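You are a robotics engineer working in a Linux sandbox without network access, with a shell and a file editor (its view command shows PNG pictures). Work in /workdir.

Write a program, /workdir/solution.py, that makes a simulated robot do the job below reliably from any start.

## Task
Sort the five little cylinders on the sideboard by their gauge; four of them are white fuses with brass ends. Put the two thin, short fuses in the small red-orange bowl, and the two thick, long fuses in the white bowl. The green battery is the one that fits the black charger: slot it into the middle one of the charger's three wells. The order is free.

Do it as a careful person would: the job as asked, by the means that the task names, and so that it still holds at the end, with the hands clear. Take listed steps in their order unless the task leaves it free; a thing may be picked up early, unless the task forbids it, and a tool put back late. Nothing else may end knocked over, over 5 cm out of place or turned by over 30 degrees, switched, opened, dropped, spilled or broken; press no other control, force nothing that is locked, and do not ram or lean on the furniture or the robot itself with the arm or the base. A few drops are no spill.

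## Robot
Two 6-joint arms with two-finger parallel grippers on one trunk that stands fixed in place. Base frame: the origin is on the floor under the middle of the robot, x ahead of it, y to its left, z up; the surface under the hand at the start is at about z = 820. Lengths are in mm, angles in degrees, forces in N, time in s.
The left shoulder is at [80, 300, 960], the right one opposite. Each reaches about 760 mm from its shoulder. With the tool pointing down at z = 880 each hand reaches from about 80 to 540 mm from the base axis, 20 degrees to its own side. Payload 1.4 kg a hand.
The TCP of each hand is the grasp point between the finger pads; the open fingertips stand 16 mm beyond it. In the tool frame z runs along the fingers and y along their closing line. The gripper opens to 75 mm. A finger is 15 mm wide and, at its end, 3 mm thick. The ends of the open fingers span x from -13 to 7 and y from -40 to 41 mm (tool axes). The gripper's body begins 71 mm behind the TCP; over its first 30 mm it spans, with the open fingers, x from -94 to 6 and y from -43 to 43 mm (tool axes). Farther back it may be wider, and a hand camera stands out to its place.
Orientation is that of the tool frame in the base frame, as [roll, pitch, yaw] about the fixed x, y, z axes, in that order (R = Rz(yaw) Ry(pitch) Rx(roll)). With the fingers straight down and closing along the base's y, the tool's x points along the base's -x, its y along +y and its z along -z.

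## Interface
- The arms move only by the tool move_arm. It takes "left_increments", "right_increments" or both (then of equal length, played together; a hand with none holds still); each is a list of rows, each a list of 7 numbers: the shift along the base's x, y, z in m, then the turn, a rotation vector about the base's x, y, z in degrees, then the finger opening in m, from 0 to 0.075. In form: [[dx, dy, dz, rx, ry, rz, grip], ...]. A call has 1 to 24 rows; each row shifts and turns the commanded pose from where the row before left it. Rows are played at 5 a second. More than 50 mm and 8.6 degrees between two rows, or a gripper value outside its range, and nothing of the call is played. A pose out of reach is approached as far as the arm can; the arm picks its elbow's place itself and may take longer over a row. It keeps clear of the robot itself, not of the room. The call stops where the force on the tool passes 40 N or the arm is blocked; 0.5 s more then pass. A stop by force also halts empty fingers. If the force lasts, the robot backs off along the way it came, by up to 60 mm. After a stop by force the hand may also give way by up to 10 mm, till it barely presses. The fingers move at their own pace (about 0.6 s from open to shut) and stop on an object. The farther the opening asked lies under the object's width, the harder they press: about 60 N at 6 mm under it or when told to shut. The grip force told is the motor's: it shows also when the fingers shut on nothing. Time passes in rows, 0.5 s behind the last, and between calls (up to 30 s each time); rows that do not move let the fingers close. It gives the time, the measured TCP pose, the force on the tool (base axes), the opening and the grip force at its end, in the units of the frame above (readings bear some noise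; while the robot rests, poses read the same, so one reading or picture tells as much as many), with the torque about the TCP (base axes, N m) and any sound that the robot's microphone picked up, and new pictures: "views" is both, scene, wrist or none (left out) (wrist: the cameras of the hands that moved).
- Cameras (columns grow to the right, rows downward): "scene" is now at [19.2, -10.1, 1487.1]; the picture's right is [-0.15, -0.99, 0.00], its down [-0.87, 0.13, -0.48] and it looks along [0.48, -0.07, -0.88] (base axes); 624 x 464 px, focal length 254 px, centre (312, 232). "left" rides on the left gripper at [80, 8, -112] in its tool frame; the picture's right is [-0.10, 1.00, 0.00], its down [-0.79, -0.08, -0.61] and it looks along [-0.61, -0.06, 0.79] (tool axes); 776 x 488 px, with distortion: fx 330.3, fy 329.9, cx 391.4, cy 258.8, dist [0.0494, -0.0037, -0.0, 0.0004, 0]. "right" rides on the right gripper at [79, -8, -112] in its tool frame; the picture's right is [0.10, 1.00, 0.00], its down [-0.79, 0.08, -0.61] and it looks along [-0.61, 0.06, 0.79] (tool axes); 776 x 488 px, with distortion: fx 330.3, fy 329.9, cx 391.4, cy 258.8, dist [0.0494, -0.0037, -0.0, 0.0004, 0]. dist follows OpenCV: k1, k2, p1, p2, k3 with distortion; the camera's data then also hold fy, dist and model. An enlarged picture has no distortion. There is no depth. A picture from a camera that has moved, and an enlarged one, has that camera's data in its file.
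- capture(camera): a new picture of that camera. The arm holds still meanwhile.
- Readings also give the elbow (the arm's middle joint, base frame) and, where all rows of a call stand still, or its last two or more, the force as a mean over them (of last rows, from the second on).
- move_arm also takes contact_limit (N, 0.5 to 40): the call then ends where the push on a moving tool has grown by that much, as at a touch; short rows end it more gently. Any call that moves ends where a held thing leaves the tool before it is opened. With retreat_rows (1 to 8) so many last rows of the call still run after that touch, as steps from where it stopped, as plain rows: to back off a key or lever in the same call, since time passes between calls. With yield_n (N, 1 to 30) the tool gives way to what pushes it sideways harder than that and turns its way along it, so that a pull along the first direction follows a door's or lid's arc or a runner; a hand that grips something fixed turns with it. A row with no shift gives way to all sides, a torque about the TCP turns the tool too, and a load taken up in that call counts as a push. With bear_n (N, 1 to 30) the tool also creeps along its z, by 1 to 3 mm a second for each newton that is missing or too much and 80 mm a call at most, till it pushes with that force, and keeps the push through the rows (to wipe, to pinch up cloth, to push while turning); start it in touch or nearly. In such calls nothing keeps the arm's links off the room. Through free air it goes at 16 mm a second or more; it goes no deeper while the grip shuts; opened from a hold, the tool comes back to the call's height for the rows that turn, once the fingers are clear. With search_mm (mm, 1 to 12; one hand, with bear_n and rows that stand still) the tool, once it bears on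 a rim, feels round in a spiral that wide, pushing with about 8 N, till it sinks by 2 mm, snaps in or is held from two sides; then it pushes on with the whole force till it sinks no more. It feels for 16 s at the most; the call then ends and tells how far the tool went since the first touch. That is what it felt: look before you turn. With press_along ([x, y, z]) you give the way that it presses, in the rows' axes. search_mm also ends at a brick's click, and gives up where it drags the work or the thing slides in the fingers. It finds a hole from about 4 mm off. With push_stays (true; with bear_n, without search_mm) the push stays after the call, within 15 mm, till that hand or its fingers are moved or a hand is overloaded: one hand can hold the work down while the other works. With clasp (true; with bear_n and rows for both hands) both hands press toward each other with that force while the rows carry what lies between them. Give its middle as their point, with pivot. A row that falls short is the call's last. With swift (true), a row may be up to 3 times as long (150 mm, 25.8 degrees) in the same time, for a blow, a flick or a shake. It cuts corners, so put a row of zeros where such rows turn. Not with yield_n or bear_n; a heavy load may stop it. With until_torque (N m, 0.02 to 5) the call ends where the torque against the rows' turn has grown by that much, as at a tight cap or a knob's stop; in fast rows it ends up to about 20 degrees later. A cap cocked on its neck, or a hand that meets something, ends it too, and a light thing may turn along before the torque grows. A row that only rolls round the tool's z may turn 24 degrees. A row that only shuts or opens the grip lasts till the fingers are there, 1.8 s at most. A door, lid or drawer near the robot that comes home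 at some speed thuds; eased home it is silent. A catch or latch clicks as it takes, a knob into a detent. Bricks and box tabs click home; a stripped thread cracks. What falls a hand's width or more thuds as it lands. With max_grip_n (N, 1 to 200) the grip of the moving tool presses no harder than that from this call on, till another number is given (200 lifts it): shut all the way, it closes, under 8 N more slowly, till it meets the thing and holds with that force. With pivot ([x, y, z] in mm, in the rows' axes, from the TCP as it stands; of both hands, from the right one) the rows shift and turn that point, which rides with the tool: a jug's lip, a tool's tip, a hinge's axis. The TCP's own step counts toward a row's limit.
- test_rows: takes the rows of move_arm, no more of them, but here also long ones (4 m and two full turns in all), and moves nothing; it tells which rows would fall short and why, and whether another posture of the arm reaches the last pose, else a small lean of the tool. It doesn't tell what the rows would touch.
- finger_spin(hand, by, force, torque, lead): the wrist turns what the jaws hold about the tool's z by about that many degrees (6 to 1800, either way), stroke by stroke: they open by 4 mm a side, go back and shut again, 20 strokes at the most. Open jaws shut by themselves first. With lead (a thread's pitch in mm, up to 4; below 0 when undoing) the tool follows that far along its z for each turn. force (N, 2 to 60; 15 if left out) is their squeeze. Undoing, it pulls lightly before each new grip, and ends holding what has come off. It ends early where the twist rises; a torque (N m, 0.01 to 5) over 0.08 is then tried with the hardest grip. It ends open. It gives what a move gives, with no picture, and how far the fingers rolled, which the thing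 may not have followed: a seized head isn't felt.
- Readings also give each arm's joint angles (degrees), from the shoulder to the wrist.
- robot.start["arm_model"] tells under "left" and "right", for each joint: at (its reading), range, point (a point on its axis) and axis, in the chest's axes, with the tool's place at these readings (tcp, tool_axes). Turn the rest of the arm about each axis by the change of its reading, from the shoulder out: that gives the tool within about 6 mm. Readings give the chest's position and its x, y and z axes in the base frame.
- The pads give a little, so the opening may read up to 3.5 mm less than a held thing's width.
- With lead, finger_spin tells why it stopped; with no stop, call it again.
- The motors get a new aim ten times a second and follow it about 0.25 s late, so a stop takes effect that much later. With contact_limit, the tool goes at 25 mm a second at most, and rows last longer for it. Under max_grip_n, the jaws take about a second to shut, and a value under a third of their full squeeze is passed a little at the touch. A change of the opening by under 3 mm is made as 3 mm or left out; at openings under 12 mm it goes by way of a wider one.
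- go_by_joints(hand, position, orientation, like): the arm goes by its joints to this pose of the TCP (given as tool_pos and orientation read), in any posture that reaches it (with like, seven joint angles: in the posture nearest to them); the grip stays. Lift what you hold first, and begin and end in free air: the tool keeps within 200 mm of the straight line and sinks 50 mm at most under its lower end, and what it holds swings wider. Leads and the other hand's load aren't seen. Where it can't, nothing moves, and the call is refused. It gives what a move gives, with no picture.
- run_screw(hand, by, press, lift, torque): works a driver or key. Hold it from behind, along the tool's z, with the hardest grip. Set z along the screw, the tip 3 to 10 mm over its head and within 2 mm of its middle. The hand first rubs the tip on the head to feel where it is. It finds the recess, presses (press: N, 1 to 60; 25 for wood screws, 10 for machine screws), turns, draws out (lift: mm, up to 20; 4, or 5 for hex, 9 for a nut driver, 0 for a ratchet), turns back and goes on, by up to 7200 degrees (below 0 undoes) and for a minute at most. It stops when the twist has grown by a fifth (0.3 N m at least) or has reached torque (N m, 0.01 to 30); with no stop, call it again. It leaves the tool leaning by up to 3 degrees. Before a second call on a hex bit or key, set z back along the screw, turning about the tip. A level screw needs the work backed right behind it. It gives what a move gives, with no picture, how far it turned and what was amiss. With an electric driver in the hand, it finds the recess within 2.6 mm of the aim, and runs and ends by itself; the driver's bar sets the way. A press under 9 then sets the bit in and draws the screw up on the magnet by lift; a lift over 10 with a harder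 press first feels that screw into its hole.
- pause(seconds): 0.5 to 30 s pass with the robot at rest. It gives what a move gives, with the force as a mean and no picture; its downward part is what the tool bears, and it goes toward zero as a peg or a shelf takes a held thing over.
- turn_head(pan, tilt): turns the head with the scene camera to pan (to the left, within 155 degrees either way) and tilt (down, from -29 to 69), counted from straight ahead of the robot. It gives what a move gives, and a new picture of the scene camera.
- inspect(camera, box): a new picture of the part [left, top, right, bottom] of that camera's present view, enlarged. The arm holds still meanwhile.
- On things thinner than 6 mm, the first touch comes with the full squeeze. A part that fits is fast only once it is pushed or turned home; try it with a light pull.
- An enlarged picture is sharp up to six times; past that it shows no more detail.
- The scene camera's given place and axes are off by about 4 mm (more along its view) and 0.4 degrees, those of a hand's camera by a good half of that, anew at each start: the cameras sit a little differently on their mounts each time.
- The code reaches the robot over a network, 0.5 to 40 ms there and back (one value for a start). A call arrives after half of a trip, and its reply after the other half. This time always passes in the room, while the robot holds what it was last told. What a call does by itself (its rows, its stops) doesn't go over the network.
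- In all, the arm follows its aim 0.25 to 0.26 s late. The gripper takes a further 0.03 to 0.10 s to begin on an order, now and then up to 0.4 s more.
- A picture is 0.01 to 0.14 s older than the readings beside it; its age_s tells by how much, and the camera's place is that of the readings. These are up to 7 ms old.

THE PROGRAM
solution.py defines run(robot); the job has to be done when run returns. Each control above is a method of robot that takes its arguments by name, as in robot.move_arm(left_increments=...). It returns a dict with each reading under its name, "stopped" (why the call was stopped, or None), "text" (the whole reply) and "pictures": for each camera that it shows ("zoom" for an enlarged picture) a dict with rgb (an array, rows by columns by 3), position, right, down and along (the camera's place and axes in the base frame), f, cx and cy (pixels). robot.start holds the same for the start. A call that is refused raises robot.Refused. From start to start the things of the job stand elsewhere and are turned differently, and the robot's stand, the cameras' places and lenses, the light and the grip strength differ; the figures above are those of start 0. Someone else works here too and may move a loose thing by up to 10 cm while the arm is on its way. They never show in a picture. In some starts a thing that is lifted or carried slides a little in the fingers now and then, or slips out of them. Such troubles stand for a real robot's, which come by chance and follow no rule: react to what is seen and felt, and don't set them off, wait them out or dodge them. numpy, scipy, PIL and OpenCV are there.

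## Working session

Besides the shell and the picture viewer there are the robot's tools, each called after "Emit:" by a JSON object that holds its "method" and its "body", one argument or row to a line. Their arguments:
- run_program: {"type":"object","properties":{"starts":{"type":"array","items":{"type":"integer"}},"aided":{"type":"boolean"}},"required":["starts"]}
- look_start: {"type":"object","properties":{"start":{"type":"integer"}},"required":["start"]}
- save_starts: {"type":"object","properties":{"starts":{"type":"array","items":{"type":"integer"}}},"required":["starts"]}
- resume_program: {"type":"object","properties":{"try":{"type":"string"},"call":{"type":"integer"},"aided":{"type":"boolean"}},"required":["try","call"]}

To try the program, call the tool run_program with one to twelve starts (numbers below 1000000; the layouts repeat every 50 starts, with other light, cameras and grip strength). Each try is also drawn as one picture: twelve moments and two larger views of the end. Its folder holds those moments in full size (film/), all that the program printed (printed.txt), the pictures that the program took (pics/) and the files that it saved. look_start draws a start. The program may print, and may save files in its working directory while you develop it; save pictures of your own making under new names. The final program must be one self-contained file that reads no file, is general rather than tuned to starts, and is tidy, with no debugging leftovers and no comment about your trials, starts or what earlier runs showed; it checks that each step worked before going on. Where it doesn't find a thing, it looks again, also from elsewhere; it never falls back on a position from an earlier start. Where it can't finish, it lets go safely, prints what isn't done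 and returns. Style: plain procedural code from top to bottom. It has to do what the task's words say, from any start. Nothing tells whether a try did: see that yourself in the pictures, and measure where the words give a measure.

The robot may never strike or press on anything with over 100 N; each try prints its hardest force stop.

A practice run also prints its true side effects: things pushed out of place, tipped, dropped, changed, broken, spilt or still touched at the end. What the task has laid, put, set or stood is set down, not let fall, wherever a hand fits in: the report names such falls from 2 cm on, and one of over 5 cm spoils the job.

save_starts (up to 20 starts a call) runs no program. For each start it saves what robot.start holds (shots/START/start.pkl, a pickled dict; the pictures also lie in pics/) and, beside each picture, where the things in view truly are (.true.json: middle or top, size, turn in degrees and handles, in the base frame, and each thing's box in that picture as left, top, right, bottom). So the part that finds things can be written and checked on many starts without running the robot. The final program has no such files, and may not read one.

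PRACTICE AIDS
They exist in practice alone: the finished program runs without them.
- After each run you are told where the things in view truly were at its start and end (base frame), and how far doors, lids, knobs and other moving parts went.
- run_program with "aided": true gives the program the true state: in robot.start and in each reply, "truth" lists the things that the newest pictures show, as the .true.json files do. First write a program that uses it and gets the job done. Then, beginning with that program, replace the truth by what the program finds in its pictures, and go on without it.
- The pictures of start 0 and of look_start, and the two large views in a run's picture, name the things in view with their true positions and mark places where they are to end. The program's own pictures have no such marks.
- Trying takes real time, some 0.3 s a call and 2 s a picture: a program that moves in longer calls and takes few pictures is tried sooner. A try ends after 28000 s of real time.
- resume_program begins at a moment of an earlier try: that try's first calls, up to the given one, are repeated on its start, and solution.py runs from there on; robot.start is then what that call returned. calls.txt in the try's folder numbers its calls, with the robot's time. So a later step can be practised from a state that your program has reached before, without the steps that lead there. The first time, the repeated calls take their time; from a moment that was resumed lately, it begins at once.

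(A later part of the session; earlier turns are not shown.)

```bash
cd /workdir && ls && cat src/a_head.py src/b_vision.py
```

```text
bw.py
bw2.py
cal.pkl
cal2.pkl
ch.py
chk.py
devtail.py
dv.py
exp2.py
exp3.py
exp4.py
exp5.py
exp6.py
hy.pkl
hy.py
hy2.py
hy3.py
hy4.py
ih.py
kin.py
l0.txt
l1.txt
lay.py
m.png
m0.png
m1.png
m11.png
m2.png
m8.png
mk.sh
mont.py
pics
pk.py
q.py
runs
sb.py
sb2.py
shots
solution.py
src
src_008
src_011
ss.pkl
st.py
start0
t1.py
t2.py
t3.py
t4.py
tab.py
tv.py
vis.py
"""Sort four fuses into two bowls and stand a battery in the middle well of a charger.

The head camera maps the sideboard. Each arm learns from its hand camera how its true pose
differs from its readings. Then one cylinder after the other is moved, with a fresh map before
each step. Lengths are in mm, angles in degrees.

A thing is a dict with its kind, its place c and its direction a:
  thin, thick, battery   c is the middle, a the axis (of the battery: toward its plus end)
  red, white (bowls)     c is the middle of the foot
  charger                c is the mouth of the middle well, a points from its front to its back
"""
import cv2
import numpy as np
from scipy.ndimage import gaussian_filter1d, map_coordinates
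from scipy.optimize import least_squares, minimize
from scipy.spatial.transform import Rotation

TABLE = 820.0
UP = np.array([0.0, 0.0, 1.0])
TUBES = {'thin': (7.0, 25.0), 'thick': (10.25, 38.0), 'battery': (7.0, 25.0)}  # radius, half length
CAPS = {'thin': 11.5, 'thick': 17.5}
SLEEVE = 22.5  # half the length of the battery's green stretch
BOWLS = {'red': (50.0, 43.0), 'white': (66.0, 65.0)}  # radius, height
KNEE = (0.81, 0.32)  # where a bowl's dish meets its wall, as parts of radius and height
GOAL = {'thin': 'red', 'thick': 'white', 'battery': 'charger'}
NAMES = {'thin': 'thin fuse', 'thick': 'thick fuse', 'battery': 'battery',
         'red': 'red bowl', 'white': 'white bowl', 'charger': 'charger'}
WANTED = {'thin': 2, 'thick': 2, 'battery': 1}
CHARGER_TOP = TABLE + 36
CHARGER_BOX = np.array([[-50.0, -55, -36], [30, 55, 0]])  # from the middle well's mouth
SWITCH_BOX = np.array([[-42.0, -26, 2], [-34, -14, 12]])
WELL_HALF, WELL_PITCH, WELL_DEPTH = 9.0, 30.0, 24.0

SIDE = {'left': -1, 'right': 1}
DOWN = np.diag([-1.0, 1.0, -1.0])
UPPER_ARM, FOREARM, FOREARM_OFFSET, WRIST = 264.0, 245.0, 60.0, 74.0
TOOL = np.array([44.07, 0.0, 166.25])
JOINT_LOW = np.array([-140.0, -34, 20, -86, 8, -116])
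JOINT_HIGH = np.array([140.0, 110, 140, 86, 172, 116])
# An arm's errors: six joint offsets, the shift of its base, the shift and turn of its camera.
ERROR_SPREAD = np.array([2.5] * 6 + [9.0] * 3 + [1.3] * 3 + [0.2] * 3)
# A finger's side view in the tool's x and z.
FINGER = np.array([[7.0, -71], [7, 16], [1, 16], [-13, 0], [-50, -38], [-94, -62], [-94, -71]])
PALM = np.array([[-94.0, -43, -101], [6, 43, -71]])
CAMERA = np.array([80.0, 0, -112])
CAMERA_BOX = np.array([[76.0, -21, -138], [102, 21, -112]])
CARRY_HEIGHT = TABLE + 85
TOUCH = 20.0  # N; the joints' friction alone can read as less than this
LEASH = 18.0  # how far the command may lead the soft arm


# ---------------------------------------------------------------- geometry

def unit(v):
    v = np.asarray(v, float)
    return v / np.maximum(np.linalg.norm(v, axis=-1, keepdims=True), 1e-9)


def spin(vector):
    """The rotation matrices of rotation vectors."""
    return Rotation.from_rotvec(np.array(vector, float), degrees=True).as_matrix()


def spin_of(R):
    return Rotation.from_matrix(R).as_rotvec(degrees=True)


def about(axis, angle):
    """The rotations about the base axis 0, 1 or 2."""
    return spin(np.multiply.outer(angle, np.eye(3)[axis]))


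def heading(angle):
    angle = np.radians(angle)
    return np.stack([np.cos(angle), np.sin(angle), 0 * angle], -1)


def bearing(v):
    return np.degrees(np.arctan2(v[..., 1], v[..., 0]))


def grid(*values):
    return [g.ravel().astype(float) for g in np.meshgrid(*values, indexing='ij')]


def soften(r, scale):
    """Residuals in which outliers count for little."""
    return np.sign(r) * scale * np.sqrt(np.log1p((r / scale) ** 2))


def thing(kind, c, a=UP):
    return {'kind': kind, 'c': np.array(c, float), 'a': unit(a)}


def shoulder(hand):
    return np.array([60.0, -300.0 * SIDE[hand], 960.0])


def tool_frame(azimuth, tilt, roll=0.0):
    """Fingers down, tilted outward along the azimuth, rolled about themselves."""
    return about(2, azimuth) @ about(1, -tilt) @ DOWN @ about(2, roll)


def forward(hand, q):
    s = SIDE[hand]
    R = about(2, s * q[0])
    p = shoulder(hand) + R @ [20, 0, 0]
    for angle, link in zip(q[1:4], ([0, 0, UPPER_ARM], [-FOREARM_OFFSET, 0, FOREARM], [0, 0, WRIST])):
        R = R @ about(1, angle)
        p = p + R @ link
    R = R @ about(1, -180) @ about(0, -s * (q[4] - 90)) @ about(2, -s * q[5]) @ DOWN
    return p + R @ TOOL, R


def inverse(hand, p, R):
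    """The joint angles for one or many poses; out of reach the elbow comes out straight."""
    s = SIDE[hand]
    w = p - R @ TOOL - shoulder(hand)
    azimuth = bearing(w)
    M = about(2, -azimuth) @ R @ DOWN
    total = np.arctan2(M[..., 0, 2], M[..., 2, 2]) + np.pi
    r = np.hypot(w[..., 0], w[..., 1]) - 20 - WRIST * np.sin(total)
    z = w[..., 2] - WRIST * np.cos(total)
    fore = np.hypot(FOREARM, FOREARM_OFFSET)
    bend = np.arccos(np.clip((r * r + z * z - UPPER_ARM ** 2 - fore ** 2) / (2 * UPPER_ARM * fore), -1, 1))
    lift = np.arctan2(r, z) - np.arctan2(fore * np.sin(bend), UPPER_ARM + fore * np.cos(bend))
    elbow = bend + np.arctan2(FOREARM_OFFSET, FOREARM)
    swing = np.pi / 2 + s * np.arcsin(np.clip(M[..., 1, 2], -1, 1))
    roll = -s * np.arctan2(M[..., 1, 0], M[..., 1, 1])
    return np.degrees(np.stack([s * np.radians(azimuth), lift, elbow, total - lift - elbow, swing, roll], -1))


# ---------------------------------------------------------------- pictures

def view_of(picture):
    """A picture without distortion, with its camera's pose and a mask of what can be trusted."""
    rgb, f = picture['rgb'], picture['f']
    clear = np.full(rgb.shape[:2], 255, np.uint8)
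    if 'dist' in picture:
        plain = np.array([[f, 0, picture['cx']], [0, f, picture['cy']], [0, 0, 1]])
        lens = plain.copy()
        lens[1, 1] = picture['fy']
        rgb, clear = (cv2.undistort(m, lens, np.array(picture['dist'], float), None, plain) for m in (rgb, clear))
    clear = cv2.erode(clear // 255, np.ones((7, 7), np.uint8), borderValue=0)
    u, _, v = np.linalg.svd(np.column_stack([picture['right'], picture['down'], picture['along']]))
    return {'rgb': rgb, 'clear': clear, 'tints': {}, 'p': np.array(picture['position'], float), 'R': u @ v,
            'f': f, 'centre': np.array([picture['cx'], picture['cy']]) - 0.5}


def project(view, P):
    d = (P - view['p']) @ view['R']
    return view['centre'] + view['f'] * d[..., :2] / np.maximum(d[..., 2:], 1)


def on_plane(view, pixels, z):
    flat = (pixels - view['centre']) / view['f']
    d = np.concatenate([flat, np.ones(flat.shape[:-1] + (1,))], -1) @ view['R'].T
    return view['p'] + d * (z - view['p'][2]) / np.minimum(d[..., 2:], -1e-3)


def sample(image, pixels, order=1, mode='nearest'):
    return map_coordinates(image, [pixels[..., 1], pixels[..., 0]], order=order, mode=mode)


def visible(view, P):
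    return sample(view['clear'], project(view, P), 0, 'constant') > 0


def hide(view, P):
    """Take the convex body with the corners P out of what the view is trusted for."""
    hull = cv2.convexHull(np.clip(project(view, P), -5000, 5000).astype(np.int32))
    cv2.fillConvexPoly(view['clear'], hull, 0)
    cv2.polylines(view['clear'], [hull], True, 0, int(view['f'] / 35))


def tint(view, name):
    """A map of how much each pixel has of a colour; a clear edge is a step of about one."""
    if name not in view['tints']:
        r, g, b = cv2.split(cv2.GaussianBlur(view['rgb'].astype(np.float32), (0, 0), 0.8))
        top = np.maximum(np.maximum(r, g), b) + 40
        if name == 'brass':
            m = np.clip(10 * (np.minimum(g, r) - b - 0.33 * np.maximum(r - b, 0)) / top - 0.3, 0, 1)
        elif name == 'green':
            m = np.clip((g - r) / top / 0.3, 0, 1) * (g > b - 5)
        elif name == 'red':
            m = np.clip((r - g - 0.17 * top) / 45, 0, 1)
        elif name == 'light':
            m = 1.5 * np.log(np.minimum(np.minimum(r, g), b) + 60)
        elif name == 'dark':
            m = -2 * np.log(top)
        else:
            m = 4 * (b - r) / top - 0.6 * np.log(top)
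        view['tints'][name] = m.astype(np.float32)
    return view['tints'][name]


def tube_outline(eye, t, start, end, ends, count):
    """The outline of a stretch of a cylinder: its points, their tangents and their outward normals.

    Of the two ends, 'face' counts the end face in, 'band' only the mantle, None leaves the end out.
    """
    c, a, radius = t['c'], t['a'], TUBES[t['kind']][0]
    toward = eye - c - a * ((eye - c) @ a)
    grazing = np.arccos(min(radius / max(np.linalg.norm(toward), 1), 0.99))
    toward = unit(toward)
    across = np.cross(a, toward)
    along = np.linspace(start, end, count + 2)[1:-1, None]
    P, T, N = [], [], []
    for angle in (grazing, -grazing):
        out = np.cos(angle) * toward + np.sin(angle) * across
        P.append(c + a * along + radius * out)
        T.append(np.tile(a, (count, 1)))
        N.append(np.tile(out, (count, 1)))
    for place, axial, how in ((start, -a, ends[0]), (end, a, ends[1])):
        if how:
            far_rim = how == 'face' and (eye - c - a * place) @ axial > 0
            angle = np.linspace(-0.9, 0.9, 6)[:, None] + np.pi * far_rim
            out = np.cos(angle) * toward + np.sin(angle) * across
            P.append(c + a * place + radius * out)
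            T.append(np.cos(angle) * across - np.sin(angle) * toward)
            N.append(unit(axial + out * far_rim))
    return np.vstack(P), np.vstack(T), np.vstack(N)


def wells_outline():
    y, side, along = grid((-WELL_PITCH, 0, WELL_PITCH), range(0, 360, 90), np.linspace(-0.75, 0.75, 6))
    N, T = heading(side), heading(side + 90)
    return np.outer(y, [0, 1, 0]) + WELL_HALF * (N + along[:, None] * T), T, N


def box_outline(eye, box, rounding, count):
    """The outline of a box with rounded edges, without its foot, in the box's own axes."""
    middle, half = box.mean(0), np.ptp(box, axis=0) / 2 - rounding
    faces = np.vstack([heading(np.arange(0.0, 360, 90)), UP])
    P, T, N = [], [], []
    for i, j in ((0, 1), (1, 2), (2, 3), (3, 0), (0, 4), (1, 4), (2, 4), (3, 4)):
        edge = middle + half * (faces[i] + faces[j])
        if ((eye - edge) @ faces[i]) * ((eye - edge) @ faces[j]) < 0:
            along = np.cross(faces[i], faces[j])
            out = unit(np.cross(along, eye - edge))
            out *= np.sign(out @ (faces[i] + faces[j]))
            steps = np.linspace(-0.8, 0.8, count if j == 4 else 3)[:, None]
            P.append(edge + rounding * out + steps * half * along)
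            T.append(np.tile(along, (len(steps), 1)))
            N.append(np.tile(out, (len(steps), 1)))
    return [np.vstack(rows + [np.zeros((0, 3))]) for rows in (P, T, N)]


def charger_axes(charger):
    return np.column_stack([charger['a'], np.cross(UP, charger['a']), UP])


def outline(eye, t):
    """The parts of a thing's outline as seen from eye: (tint inside, points, tangents, normals)."""
    kind = t['kind']
    if kind in CAPS:
        half = TUBES[kind][1]
        body = half - CAPS[kind]
        return [('brass', *tube_outline(eye, t, -half, -body, ('face', 'band'), 5)),
                ('brass', *tube_outline(eye, t, body, half, ('band', 'face'), 5)),
                ('light', *tube_outline(eye, t, -body, body, (None, None), 6))]
    if kind == 'battery':
        sunk = t['a'][2] > 0.9 and t.get('in_well')
        start = CHARGER_TOP + 3 - t['c'][2] if sunk else -SLEEVE
        return [('green', *tube_outline(eye, t, start, SLEEVE, (None if sunk else 'band', 'band'), 16))]
    if kind in BOWLS:
        radius, height = BOWLS[kind]
        N = heading(bearing(t['c'] - eye) + np.arange(-180.0, 180, 5))
        P = t['c'] + height * UP + radius * N
        if kind == 'red':
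            knee = t['c'] + KNEE[1] * height * UP + KNEE[0] * radius * N
            wall = np.cross(np.cross(UP, N), P - knee)
            P = np.where(np.sum((eye - P) * wall, 1, keepdims=True) > 0, knee, P)
        thirds = np.array_split(np.arange(len(P)), 3)
        return [('red' if kind == 'red' else 'light', P[i], np.cross(UP, N[i]), N[i]) for i in thirds]
    axes = charger_axes(t)
    eye = (eye - t['c']) @ axes
    parts = [('dark', *wells_outline()), ('slate', *box_outline(eye, CHARGER_BOX, 1.0, 10)),
             ('red', *box_outline(eye, SWITCH_BOX, 1.5, 4))]
    return [(name, t['c'] + P @ axes.T, T @ axes.T, N @ axes.T) for name, P, T, N in parts if len(P)]


def likeness(view, t, shifts=np.zeros((1, 3))):
    """How well the picture shows the thing's outline, from 0 to 1, for each shift of the thing."""
    margin = 3.0 if t['kind'] in BOWLS else 2.0
    logs = []
    for name, P, _, N in outline(view['p'], t):
        P = P + shifts[:, None]
        image = tint(view, name)
        step = sample(image, project(view, P - margin * N)) - sample(image, project(view, P + margin * N))
        seen = visible(view, P)
        mean = np.sum(np.clip(step / 0.6, -0.5, 1) * seen, 1) / np.maximum(seen.sum(1), 0.5 * seen.shape[1])
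        logs.append(np.log(np.maximum(mean, 0.2 if name == 'light' and t['kind'] in CAPS else 0.02)))
    return np.exp(np.mean(logs, 0))


def edges(view, t, reach):
    """The picture's edges within reach (mm) of the thing's outline: points, pixels, pixel normals."""
    found = []
    reach = max(2.0, np.ceil(reach * view['f'] / np.linalg.norm(t['c'] - view['p'])))
    offsets = np.arange(-reach - 3, reach + 3.1, 0.5)
    for name, P, T, N in outline(view['p'], t):
        pixel = project(view, P)
        tangent = unit(project(view, P + 0.1 * T) - pixel)
        normal = tangent[:, ::-1] * [1, -1]
        normal *= np.sign(np.sum(normal * (project(view, P + 0.1 * N) - pixel), 1))[:, None]
        line = pixel[:, None] + normal[:, None] * offsets[:, None]
        profile = sum(sample(tint(view, name), line + k * tangent[:, None]) for k in (-1, 0, 1)) / 3
        fall = -8 * gaussian_filter1d(profile, 2, axis=1, order=1)
        peak = (fall >= np.roll(fall, 1, 1)) & (fall >= np.roll(fall, -1, 1))
        merit = (fall * peak * np.exp(-0.5 * (offsets / reach) ** 2))[:, 6:-6]
        i, k = np.arange(len(P)), np.argmax(merit, 1) + 6
        before, top, after = fall[i, k - 1], fall[i, k], fall[i, k + 1]
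        offset = offsets[k] + 0.25 * (before - after) / np.minimum(before - 2 * top + after, -1e-9)
        good = (merit.max(1) > 0.15) & visible(view, P)
        found.append((P[good], (pixel + normal * offset[:, None])[good], normal[good]))
    return [np.vstack(column) for column in zip(*found)]


def misfit(view, P, pixels, normals, tolerance, swell=0.0):
    """How far the points lie off their edges, which blur has shifted outward by swell pixels.

    It counts in about pixels, and little beyond the tolerance (mm).
    """
    scale = np.linalg.norm(P - view['p'], axis=1) / view['f']
    off = np.sum((project(view, P) - pixels) * normals, 1) + swell
    return soften(off * scale, tolerance) / np.hypot(scale, 0.3)


def refine(views, t, freedom, reaches=(3, 1.5, 1), axes=np.eye(3)):
    """Fit a thing to the pictures' edges; freedom is its leeway in shift and turn along the axes."""
    def motion(x):
        return axes @ (x[:6] * freedom)[:3], spin(axes @ (x[:6] * freedom)[3:])

    def residuals(x):
        shift, turn = motion(x)
        return np.concatenate([x] + [0.5 * misfit(view, t['c'] + shift + P @ turn.T, pixels, normals, reach / 2, swell)
                                     for swell, (view, P, pixels, normals) in zip(x[6:], matches)])

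    x = np.zeros(6 + len(views))
    shift, turn = motion(x)
    for reach in reaches:
        matches = []
        for view in views:
            P, pixels, normals = edges(view, dict(t, c=t['c'] + shift, a=turn @ t['a']), reach)
            matches.append((view, (P - t['c'] - shift) @ turn, pixels, normals))
        x = least_squares(residuals, x, ftol=1e-4).x
        shift, turn = motion(x)
    t = dict(t, c=t['c'] + shift, a=turn @ t['a'])
    return dict(t, score=max(likeness(view, t)[0] for view in views))


def level_shifts(span, step):
    steps = np.arange(-span, span + 0.01, step)
    return np.column_stack(grid(steps, steps, [0]))


def search(view, t, shifts, turns=(0,)):
    """The best of the given shifts and level turns of a thing."""
    best = dict(t, score=-1)
    for turn in turns:
        turned = dict(t, a=about(2, turn) @ t['a'])
        scores = likeness(view, turned, shifts)
        if scores.max() > best['score']:
            best = dict(turned, c=t['c'] + shifts[np.argmax(scores)], score=scores.max())
    return best


def patches(view, mask, z, smallest, largest, step):
    """For each patch of a mask with a fitting area (mm2), places all over it on the plane z."""
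    count, labels, stats, middles = cv2.connectedComponentsWithStats(mask.astype(np.uint8) & view['clear'])
    for i in range(1, count):
        middle = on_plane(view, middles[i], z)
        area = stats[i, cv2.CC_STAT_AREA] * (np.linalg.norm(middle - view['p']) / view['f']) ** 2
        if smallest < area < largest and 250 < middle[0] < 850 and abs(middle[1]) < 650:
            places = on_plane(view, np.argwhere(labels == i)[:, ::-1].astype(float), z)
            places[:, :2] = np.round(places[:, :2] / step) * step
            yield np.unique(places.round(1), axis=0)


def candidates(view, t, places, anchor, turns):
    """For each level turn, the best pose of the thing that has its point anchor at one of the places."""
    middle = places.mean(0)
    for turn in turns:
        R = about(2, turn)
        yield search(view, dict(t, c=middle - R @ anchor, a=R @ t['a']), places - middle)


def axis_points(t, count=9):
    radius, half = TUBES[t['kind']]
    return t['c'] + np.linspace(radius - half, half - radius, count)[:, None] * t['a']


def overlap(one, other):
    if one['kind'] not in TUBES or other['kind'] not in TUBES:
        return one['kind'] == other['kind']
    gap = np.linalg.norm((axis_points(one)[:, None] - axis_points(other))[..., :2], axis=-1).min()
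    return gap < 0.7 * (TUBES[one['kind']][0] + TUBES[other['kind']][0])


def confirm(view, guesses, freedom, least):
    """Refine the better guesses and keep those that stand the test."""
    found = []
    for guess in sorted(guesses, key=lambda t: -t['score'])[:60]:
        if guess['score'] > 0.6 * least and not any(overlap(guess, t) for t in found):
            t = refine([view], guess, freedom, (4, 2, 1))
            if t['score'] > least:
                found.append(t)
    return found


def find_fuses(view):
    guesses = []
    for kind, cap in CAPS.items():
        radius, half = TUBES[kind]
        mask = cv2.GaussianBlur(tint(view, 'brass'), (0, 0), 1.5) > 0.4
        for places in patches(view, mask, TABLE + radius, 0.4 * radius * cap, 9 * radius * cap, 2.5):
            guesses += candidates(view, thing(kind, UP, [1, 0, 0]), places, [half - cap / 2, 0, 0], range(0, 360, 10))
    return confirm(view, guesses, (10, 10, 0.1, 0.1, 0.1, 20), 0.55)


def find_fuses_in(view, bowl):
    """Guesses at the fuses in a bowl, by their brass alone, as touching ones have no clear outline."""
    def cover(start, end, aside):
        along, across = grid(np.linspace(start, end, 6)[1:-1], radius * np.array(aside))
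        P = t['c'] + 0.5 * radius * UP + np.outer(along, t['a']) + np.outer(across, np.cross(UP, t['a']))
        return sample(brass, project(view, P + shifts[:, None])).mean(1)

    highlight = 2 * int(2.5 * view['f'] / np.linalg.norm(bowl['c'] - view['p'])) + 1
    brass = cv2.morphologyEx(tint(view, 'brass') * view['clear'], cv2.MORPH_CLOSE, np.ones((highlight, highlight)))
    guesses, shifts = [], level_shifts(30, 1.5)
    for kind, cap in CAPS.items():
        radius, half = TUBES[kind]
        for turn in range(0, 180, 6):
            t = thing(kind, bowl['c'] + 2 * radius * UP, heading(turn))
            caps = [cover(way * half, way * (half - cap), (-0.5, 0, 0.5)) for way in (-1, 1)]
            beside = [cover(half, half - cap, [side]) + cover(-half, cap - half, [side]) for side in (-1.3, 1.3)]
            score = np.min(caps, 0) - cover(cap - half, half - cap, [0]) - 0.2 * np.min(beside, 0)
            guesses += [dict(t, c=t['c'] + shifts[i], score=score[i]) for i in np.flatnonzero(score > 0.5)]
    return guesses


def find_battery(view, floor=TABLE):
    mask = cv2.GaussianBlur(tint(view, 'green'), (0, 0), 1.5) > 0.4
    found = []
    for height, axis, turns in ((25, UP, [0]), (7, [1, 0, 0], range(0, 180, 10))):
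        guesses = []
        for places in patches(view, mask, floor + height, 80, 1500, 2):
            guesses += candidates(view, thing('battery', UP, axis), places, np.zeros(3), turns)
        found += confirm(view, guesses, (10, 10, 0.1, 0.1, 0.1, 20), 0.55)
    return found


def nub_contrast(view, c, a):
    """How clearly the picture shows a nub standing out of the battery's end along a."""
    sight = unit(c + SLEEVE * a - view['p'])
    along, aside = np.meshgrid(np.arange(2.6, 3.7, 0.2), np.arange(-3.5, 3.6, 0.25), indexing='ij')
    along = along + SLEEVE + 6 * max(sight @ a, 0)
    P = c + along[..., None] * a + aside[..., None] * unit(np.cross(a, sight))
    profile = sample(tint(view, 'light'), project(view, P)).mean(0)
    return np.abs(np.diff(profile)).sum() - abs(profile[-1] - profile[0])


def find_bowls(view):
    light = tint(view, 'light')
    masks = {'red': cv2.GaussianBlur(tint(view, 'red'), (0, 0), 0.02 * view['f']) > 0.3,
             'white': cv2.GaussianBlur(light, (0, 0), 3) > np.percentile(light, 99) - 0.8}
    guesses = []
    for kind, (_, height) in BOWLS.items():
        for places in patches(view, masks[kind], TABLE + height, 2500, 1e6, 3):
            guesses += candidates(view, thing(kind, UP), places, height * UP, [0])
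    return confirm(view, guesses, (10, 10, 0.1, 0.1, 0.1, 0.1), 0.45)


def find_charger(view):
    switch = SWITCH_BOX.mean(0)
    guesses = []
    for places in patches(view, tint(view, 'red') > 0.5, CHARGER_TOP + switch[2], 60, 400, 2):
        guesses += candidates(view, thing('charger', UP, [1, 0, 0]), places, switch, range(0, 360, 5))
    return confirm(view, guesses, (10, 10, 0.1, 0.1, 0.1, 10), 0.5)
```

```bash
cd /workdir && cat src/c_arm.py src/d_plan.py
```

```text
# ---------------------------------------------------------------- the arms' true poses

def reading(reply, hand):
    R = Rotation.from_euler('xyz', reply[hand + '_orientation'], degrees=True).as_matrix()
    return np.array(reply[hand + '_tool_pos'], float), R, np.delete(np.array(reply[hand + '_joint angles'], float), 2)


def true_pose(hand, error, read):
    p, R, q = read
    (p0, R0), (p1, R1) = forward(hand, q), forward(hand, q + error[:6])
    return p + p1 - p0 + error[6:9], R1 @ R0.T @ R


def camera_pose(hand, error, read, mount):
    p, R = true_pose(hand, error, read)
    return {'p': p + R @ (mount[0] + error[9:12]), 'R': R @ spin(error[12:]) @ mount[1]}


def finger_points(opening, side, profile=FINGER):
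    """Points on the inner and the outer face of a finger, in the tool's axes."""
    x, z = profile.T
    thickness = np.interp(z, [-63, 0, 16], [25, 7, 3])
    return np.vstack([np.column_stack([x, side * (opening / 2 + 0 * z + y), z]) for y in (0, thickness)])


def hand_view(picture, reply, hand, error):
    """The view of a hand's camera at its true pose, with the fingers masked."""
    view = view_of(picture)
    read = reading(reply, hand)
    view.update(read=read, mount=(read[1].T @ (view['p'] - read[0]), read[1].T @ view['R']), whole=view['clear'].copy())
    opening = reply[hand + '_gripper_width']
    for part in (finger_points(opening, -1), finger_points(opening, 1), np.column_stack(grid(*PALM.T))):
        hide(view, read[0] + part @ read[1].T)
    view.update(camera_pose(hand, error, read, view['mount']))
    return view


def nudged(view, x, pivot):
    turn = spin(x[3:])
    return dict(view, p=pivot + turn @ (view['p'] - pivot) + x[:3], R=turn @ view['R'])


def aim_roughly(view, things, pivot):
    """Turn and shift a view until the coloured spots of the map fall on those of its picture."""
    spots = {}
    for t in things:
        if t['kind'] in CAPS:
            cap = (TUBES[t['kind']][1] - CAPS[t['kind']] / 2) * t['a']
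            spots.setdefault('brass', []).extend([t['c'] + cap, t['c'] - cap])
        elif t['kind'] == 'battery':
            spots['green'] = [t['c']]
        elif t['kind'] == 'charger':
            spots['red'] = [t['c'] + charger_axes(t) @ SWITCH_BOX.mean(0)]

    def cost(x):
        moved = nudged(view, x, pivot)
        hits = sum(sample(maps[name], project(moved, np.array(spots[name])), 1, 'constant').sum() for name in spots)
        return 1e-4 * x[:3] @ x[:3] + 1e-4 * x[3:] @ x[3:] - hits

    turns = np.arange(-7.5, 8, 2.5)
    starts = np.column_stack(grid([0], [0], [0], turns, turns, turns))
    for blur, keep in ((14, 4), (7, 1)):
        maps = {name: cv2.GaussianBlur(tint(view, name), (0, 0), blur)
                - cv2.GaussianBlur(tint(view, name), (0, 0), 2.5 * blur) for name in spots}
        starts = [minimize(cost, x, method='Powell', options={'xtol': 0.05, 'ftol': 1e-3}).x
                  for x in sorted(starts, key=cost)[:keep]]
    return nudged(view, starts[0], pivot)


def aim_finely(view, things, pivot, spread, reaches, start=np.zeros(6)):
    """Turn and shift a view until the things' outlines lie on its edges; gives it with those edges."""
    things = [t for t in things if (t['c'] - view['p']) @ view['R'][:, 2] > 60]
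    x, match = start / spread, None
    for reach in reaches if things else ():
        moved = nudged(view, x * spread, pivot)
        match = [np.vstack(column) for column in zip(*[edges(moved, t, reach) for t in things])]
        x = least_squares(lambda y: np.r_[y, 0.5 * misfit(nudged(view, y * spread, pivot), *match, reach / 2)],
                          x, ftol=1e-4).x
    return nudged(view, x * spread, pivot), match


def sighting(view, things):
    """The edges by which a hand's view is tied to the map, or None where it shows too little."""
    pivot = view['read'][0]
    view, _ = aim_finely(aim_roughly(view, things, pivot), things, pivot, np.repeat([5.0, 2.0], 3), (6, 4, 2))
    seen = [t for t in things if likeness(view, t)[0] > 0.5]
    if len(seen) < 2:
        return None
    view, match = aim_finely(view, seen, pivot, np.repeat([5.0, 2.0], 3), (2, 1))
    return {key: view[key] for key in ('read', 'mount', 'f', 'centre')}, match


def fit_error(hand, error, sightings):
    """The arm's errors that best explain all its sightings, and each sighting's misfit in pixels."""
    def misfits(x, tolerance):
        return [misfit(dict(view, **camera_pose(hand, x * ERROR_SPREAD, view['read'], view['mount'])), *match, tolerance)
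                for view, match in sightings]

    x = error / ERROR_SPREAD
    for tolerance in (20.0, 1.5):
        x = least_squares(lambda y: np.r_[y, 0.15 * np.concatenate(misfits(y, tolerance))], x, ftol=1e-5).x
    return x * ERROR_SPREAD, [np.median(np.abs(m)) for m in misfits(x, 20.0)]


# ---------------------------------------------------------------- planning

def box_distance(excess):
    return np.linalg.norm(np.maximum(excess, 0), axis=-1) + np.minimum(excess.max(-1), 0)


def distance(P, t):
    """How far the points P are from a thing, below zero within it."""
    d = P - t['c']
    if t['kind'] in TUBES:
        radius, half = TUBES[t['kind']]
        along = d @ t['a']
        across = np.linalg.norm(d - along[..., None] * t['a'], axis=-1)
        return box_distance(np.stack([across - radius, np.abs(along) - half], -1)) + t.get('gives_way', 0)
    if t['kind'] in BOWLS:
        radius, height = BOWLS[t['kind']]
        r, z = np.hypot(d[..., 0], d[..., 1]), d[..., 2]
        inside = np.array([[0, 4], [0.45 * radius, 4], [KNEE[0] * radius - 2.5, KNEE[1] * height + 1.5],
                           [radius - 3, height]])
        hollow = np.min([(z - z0) * dr - (r - r0) * dz
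                         for (r0, z0), (dr, dz) in zip(inside, unit(np.diff(inside, axis=0)))], 0)
        over = np.hypot(z - height, np.maximum(np.abs(r - radius + 1.5) - 1.5, 0))
        return np.where(z > height, over, np.maximum(hollow, r - radius))
    d = d @ charger_axes(t)
    body, switch = (box_distance(np.maximum(low - d, d - high)) for low, high in (CHARGER_BOX, SWITCH_BOX))
    return np.minimum(body, switch - 3)


def gripper_points(opening):
    corners = np.vstack([FINGER, FINGER[:1]])
    profile = np.vstack([np.linspace(a, b, int(np.linalg.norm(b - a) / 7) + 1, endpoint=False)
                         for a, b in zip(corners, corners[1:])])
    bracket = np.vstack([np.linspace([8, y, -90], [76, y, -120], 8) for y in (-20, 0, 20)])
    boxes = [np.column_stack(grid(*np.linspace(low, high, n).T)) for (low, high), n in ((PALM, 3), (CAMERA_BOX, 2))]
    return np.vstack([finger_points(opening, -1, profile), finger_points(opening, 1, profile), bracket] + boxes)


def surface_points(t):
    radius, half = TUBES[t['kind']]
    across = unit(np.cross(t['a'], np.eye(3)[np.argmin(np.abs(t['a']))]))
    ring = spin(np.outer(np.arange(0, 360, 36), t['a'])) @ across * radius
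    return (t['c'] + np.linspace(-half, half, 9)[:, None, None] * t['a'] + ring).reshape(-1, 3)


def clearance(P, things, limit=25.0):
    """For each cloud of points, its distance from the things."""
    least = np.full(P.shape[:-2], limit)
    for t in things if P.size else ():
        if distance(P.reshape(-1, 3)[::7], t).min() < limit + 40:
            least = np.minimum(least, distance(P, t).min(-1))
    return least


def gripper_clearance(p, R, opening, things):
    """For many poses, the room between the gripper and the things; the fingertips may touch the table."""
    points = gripper_points(opening)
    P = p[:, None] + points @ R.transpose(0, 2, 1)
    room = clearance(P, things)
    room = np.minimum(room, P[:, points[:, 2] < -25, 2].min(1) - TABLE - 3)
    return np.where(P[..., 2].min(1) < TABLE + 0.5, -1, room)


def joints_for(arm, p, R):
    """What the joints have to read for a true pose."""
    return inverse(arm['hand'], p - arm['error'][6:9], R) - arm['error'][:6]


def slack(arm, p, R):
    """How many degrees the joints have to spare in a true pose, below zero out of reach."""
    q = joints_for(arm, p, R)
    spare = np.minimum(q - JOINT_LOW, JOINT_HIGH - q)
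    elbow = q[..., 2] + min(arm['error'][2], 0) - JOINT_LOW[2]
    return np.minimum(spare.min(-1), 0.4 * elbow)


def tool_poses(held_c, held_a, c, a, closing):
    """The tool poses that put a cylinder, given in the tool's axes, at c along a, with the jaws along closing."""
    def axes(first, second):
        first, second = np.broadcast_arrays(first, second)
        third = unit(np.cross(first, second))
        return np.stack([first, np.cross(third, first), third], -1)

    R = axes(a, closing) @ np.swapaxes(axes(held_a, np.eye(3)[1]), -1, -2)
    return c - (R @ held_c[..., None])[..., 0], R


def level_closing(a, lean):
    """The jaws' line for a lying cylinder whose direction a is the tool's x, leaning about it."""
    lean = np.radians(lean)[..., None]
    return np.cross(a, UP) * np.cos(lean) + UP * np.sin(lean)


def in_tool(t, p, R):
    return dict(t, c=(t['c'] - p) @ R, a=t['a'] @ R)


def in_base(t, p, R):
    return dict(t, c=p + R @ t['c'], a=R @ t['a'])


def standing(t):
    return abs(t['a'][2]) > 0.7


def ranked(arm, p, R, opening, things, cost, least_room):
    """The poses that the arm reaches with room to spare, the best first: (index, cost)."""
    spare = slack(arm, p, R)
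    index = np.flatnonzero(spare > 3)
    room = gripper_clearance(p[index], R[index], opening, things)
    cost = cost[index] + 0.12 * np.maximum(9 - room, 0) ** 2 + 0.1 * np.maximum(10 - spare[index], 0) ** 2
    return [(index[i], cost[i]) for i in np.argsort(cost) if room[i] > least_room]


def upright_grips(arm, t):
    """Poses that take the standing battery by its upper end: places, axes, costs, pitches."""
    tilt, swing = grid(range(25, 61, 5), range(-60, 61, 15))
    R = tool_frame(bearing(t['c'] - shoulder(arm['hand'])) + swing, tilt)
    return t['c'] + 16 * UP - R @ [0, 0, 4], R, 0.03 * np.abs(swing), tilt


def lying_grips(t, opening, twist):
    """Poses that take a lying cylinder, with the jaws twisted about the vertical: places, axes, costs, pitches."""
    radius = TUBES[t['kind']][0]
    flip, pitch, lean, offset = grid((-1, 1), range(-30, 56, 5), range(-20, 21, 5), (-16, -8, 0, 8, 16))
    a = flip[:, None] * (about(2, twist) @ t['a'])
    p, R = tool_poses(np.array([0.5, 0, 8.5]), about(1, pitch)[..., 0], t['c'] + np.outer(offset * flip, t['a']),
                      a, level_closing(a, lean))
    tips = np.vstack([finger_points(opening, side, FINGER[1:3]) for side in (-1, 1)])
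    raised = np.cross(R[..., 1], a)
    lowest = p[:, 2] + (tips @ R[:, 2].T).min(0)
    p = p + raised * ((t['c'][2] - radius + 1 - lowest) / raised[:, 2])[:, None]
    grip = -np.einsum('nij,kj,ni->nk', R, tips, raised).min(1) - np.sum((p - t['c']) * raised, 1)
    cost = (0.04 * np.abs(pitch - 10) + 0.08 * np.abs(lean) + 0.15 * np.abs(offset) + 0.2 * abs(twist)
            + np.maximum(5.5 - grip, 0) ** 2)
    by_plus_end = (t['kind'] == 'battery') & (twist == 0) & (pitch == -30) & (flip == -1) & (offset == -16)
    keep = (grip > 2) & ((np.abs(offset) < 1.2 * radius) | by_plus_end)
    return p[keep], R[keep], cost[keep], (pitch - 100 * by_plus_end)[keep]


def grasps(arm, t, things, twists=(0,)):
    """The ways in which an arm can take a cylinder, the best for each pitch, the best first."""
    found = []
    for twist in twists:
        obstacles = [u for u in things if u is not t] + [dict(t, gives_way=3)] * (twist != 0)
        for gap, price in ((11, 0), (6, 2), (3.5, 6)):
            opening = 2 * (TUBES[t['kind']][0] + gap) + 0.6 * abs(twist)
            p, R, cost, pitch = upright_grips(arm, t) if standing(t) else lying_grips(t, opening, twist)
            for plan in arm['failed']:
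                if overlap(plan['thing'], t):
                    cost = cost + 3 + 8 * (np.linalg.norm(spin_of(R @ plan['R'].T), axis=1) < 12)
            for i, total in ranked(arm, p, R, opening, obstacles, cost + price, 1.5):
                found.append({'hand': arm['hand'], 'thing': t, 'p': p[i], 'R': R[i], 'opening': opening,
                              'cost': total, 'pitch': pitch[i]})
    best = {}
    for grasp in sorted(found, key=lambda g: g['cost']):
        best.setdefault(grasp['pitch'], grasp)
    return [dict(grasp, held=gripped(t, grasp['p'], grasp['R'])) for grasp in best.values()]


def gripped(t, p, R):
    """A cylinder in the tool's axes, once the jaws have centred it."""
    held = in_tool(t, p, R)
    way = 1 if t['kind'] == 'battery' else np.sign(held['a'][0])
    return thing(t['kind'], held['c'] * [1, 0, 1], way * held['a'] * [1, 0, 1])


def release_opening(held):
    return 2 * TUBES[held['kind']][0] + 8


def best_put(arm, held, c, a, closing, things, cost, least_room=1.5):
    p, R = tool_poses(held['c'], held['a'], c, a, closing)
    for i, total in ranked(arm, p, R, release_opening(held), things, cost, least_room):
        return {'p': p[i], 'R': R[i], 'cost': total, 'thing': in_base(held, p[i], R[i])}
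    return None


def put_in_bowl(arm, held, bowl, things):
    """The pose that holds a fuse lowest in a bowl, beside what lies there; the fingers may brush that aside."""
    radius = TUBES[held['kind']][0]
    outward = bearing(bowl['c'] - shoulder(arm['hand']))
    inside = [t for t in things if t['kind'] in TUBES and within(t, bowl)]
    turns = list(range(-105, 106, 15)) + [(bearing(t['a']) - outward + 90) % 180 - 90 for t in inside]
    turn, aside = grid(turns, np.arange(-6, 6.1) * 0.45 * radius if inside else np.array([-1, 0, 1]) * radius)
    a = -heading(outward + turn)
    c = bowl['c'] + np.cross(UP, a) * aside[:, None] + (radius + 4) * UP
    body = surface_points(thing(held['kind'], np.zeros(3), [1, 0, 0])) @ about(2, bearing(a)).transpose(0, 2, 1)
    for _ in range(12):
        c[:, 2] += np.maximum(1 - clearance(c[:, None] + body, [bowl] + inside), 0)
    i, lean, extra = grid(range(len(c)), range(-30, 31, 10), (0, 4, 9))
    i = i.astype(int)
    cost = 0.4 * (c[i, 2] + extra - c[:, 2].min()) + 0.02 * np.abs(turn[i]) + 0.04 * np.abs(lean)
    keep = cost < 10
    i = i[keep]
    things = [dict(t, gives_way=9) if within(t, bowl) else t for t in things]
    return best_put(arm, held, c[i] + extra[keep, None] * UP, a[i], level_closing(a[i], lean[keep]), things, cost[keep])


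def put_in_well(arm, held, charger, things):
    """The pose that holds the battery deep in the middle well."""
    swing, short = grid(range(-40, 41, 5), (1, 3, 5, 7, 9))
    azimuth = bearing(charger['c'] - shoulder(arm['hand'])) + swing
    c = charger['c'] + (25 - WELL_DEPTH + short)[:, None] * UP
    p, R = tool_poses(held['c'], held['a'], c, UP, heading(azimuth + 90))
    lifted = slack(arm, p + (WELL_DEPTH + 8 - short)[:, None] * UP, R)
    cost = 0.04 * np.abs(swing) + 1.2 * short + 0.06 * np.maximum(10 - lifted, 0) ** 2
    keep = lifted > 2
    return best_put(arm, held, c[keep], UP, heading(azimuth[keep] + 90), things, cost[keep])


def put_in_goal(arm, held, things):
    goal = first(things, GOAL[held['kind']])
    if goal is None:
        return None
    if held['kind'] != 'battery':
        return put_in_bowl(arm, held, goal, things)
    return put_in_well(arm, held, goal, things) if holds_upright(held) else None


def holds_upright(held):
    """Whether the battery is held so that the hand can stand it on its minus end."""
    return held['kind'] == 'battery' and held['a'][0] < -0.3 and held['a'][2] < -0.35 and held['c'] @ held['a'] < -8


def put_on_table(arm, held, spot, yaw, things):
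    """The pose that sets a cylinder down on the table: standing if it is held so, else lying along yaw."""
    if holds_upright(held):
        swing, = grid(range(-45, 46, 15))
        closing = heading(bearing(spot - shoulder(arm['hand'])) + swing + 90)
        return best_put(arm, held, spot + 26 * UP, UP, closing, things, 0.03 * np.abs(swing), 4)
    flip, lean, extra = grid((-1, 1), range(-15, 16, 5), (1, 3))
    a = flip[:, None] * heading(yaw)
    c = spot + (TUBES[held['kind']][0] + extra)[:, None] * UP
    closing = level_closing(a * np.sign(held['a'][0]), lean)
    return best_put(arm, held, c, a, closing, things, 0.08 * np.abs(lean) + 0.3 * extra, 4)


def first(things, kind):
    return next((t for t in things if t['kind'] == kind), None)


def within(t, goal):
    reach = BOWLS[goal['kind']][0] - 8 if goal['kind'] in BOWLS else 7
    return np.linalg.norm((t['c'] - goal['c'])[:2]) < reach


def direct_plan(arms, t, things):
    """The best grasp by which one arm takes a cylinder to its goal."""
    best = None
    goal = first(things, GOAL[t['kind']])
    others = [u for u in things if u is not t]
    for arm in arms:
        if np.linalg.norm((goal['c'] - shoulder(arm['hand']))[:2]) > 730:
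            continue
        for grasp in grasps(arm, t, things):
            if best and grasp['cost'] + best['put_cost'] * 0.5 > best['cost']:
                break
            put = put_in_goal(arm, grasp['held'], others)
            if put and (best is None or grasp['cost'] + put['cost'] < best['cost']):
                best = dict(grasp, cost=grasp['cost'] + put['cost'], put_cost=put['cost'], relay=None)
    return best


def relay_plan(arms, t, things, spots, twists):
    """The best grasp by which a cylinder gets to a free spot from where it can be taken to its goal."""
    others = [u for u in things if u is not t]
    goal = first(things, GOAL[t['kind']])
    offers = sorted((g for arm in arms for g in grasps(arm, t, things, twists)), key=lambda g: g['cost'])[:6]
    nearer = min(arms, key=lambda arm: np.linalg.norm(goal['c'] - shoulder(arm['hand'])))
    plans = []
    for spot in spots[:4]:
        outward = bearing(spot - shoulder(nearer['hand']))
        for turn in (0,) if standing(t) else (90, 60, -60) if t['kind'] == 'battery' else (0, 30, -30, 60, -60, 90):
            options = []
            for grasp in offers:
                arm = next(arm for arm in arms if arm['hand'] == grasp['hand'])
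                put = put_on_table(arm, grasp['held'], spot, outward + turn, others)
                if put:
                    options.append((grasp['cost'] + put['cost'], grasp, put['thing']))
            if options:
                cost, grasp, laid = min(options, key=lambda option: option[0])
                onward = direct_plan(arms, laid, others + [laid])
                if onward:
                    plans.append(dict(grasp, cost=cost + onward['cost'] + 4, relay=(spot, outward + turn)))
        if plans:
            break
    return min(plans, key=lambda plan: plan['cost'], default=None)
```

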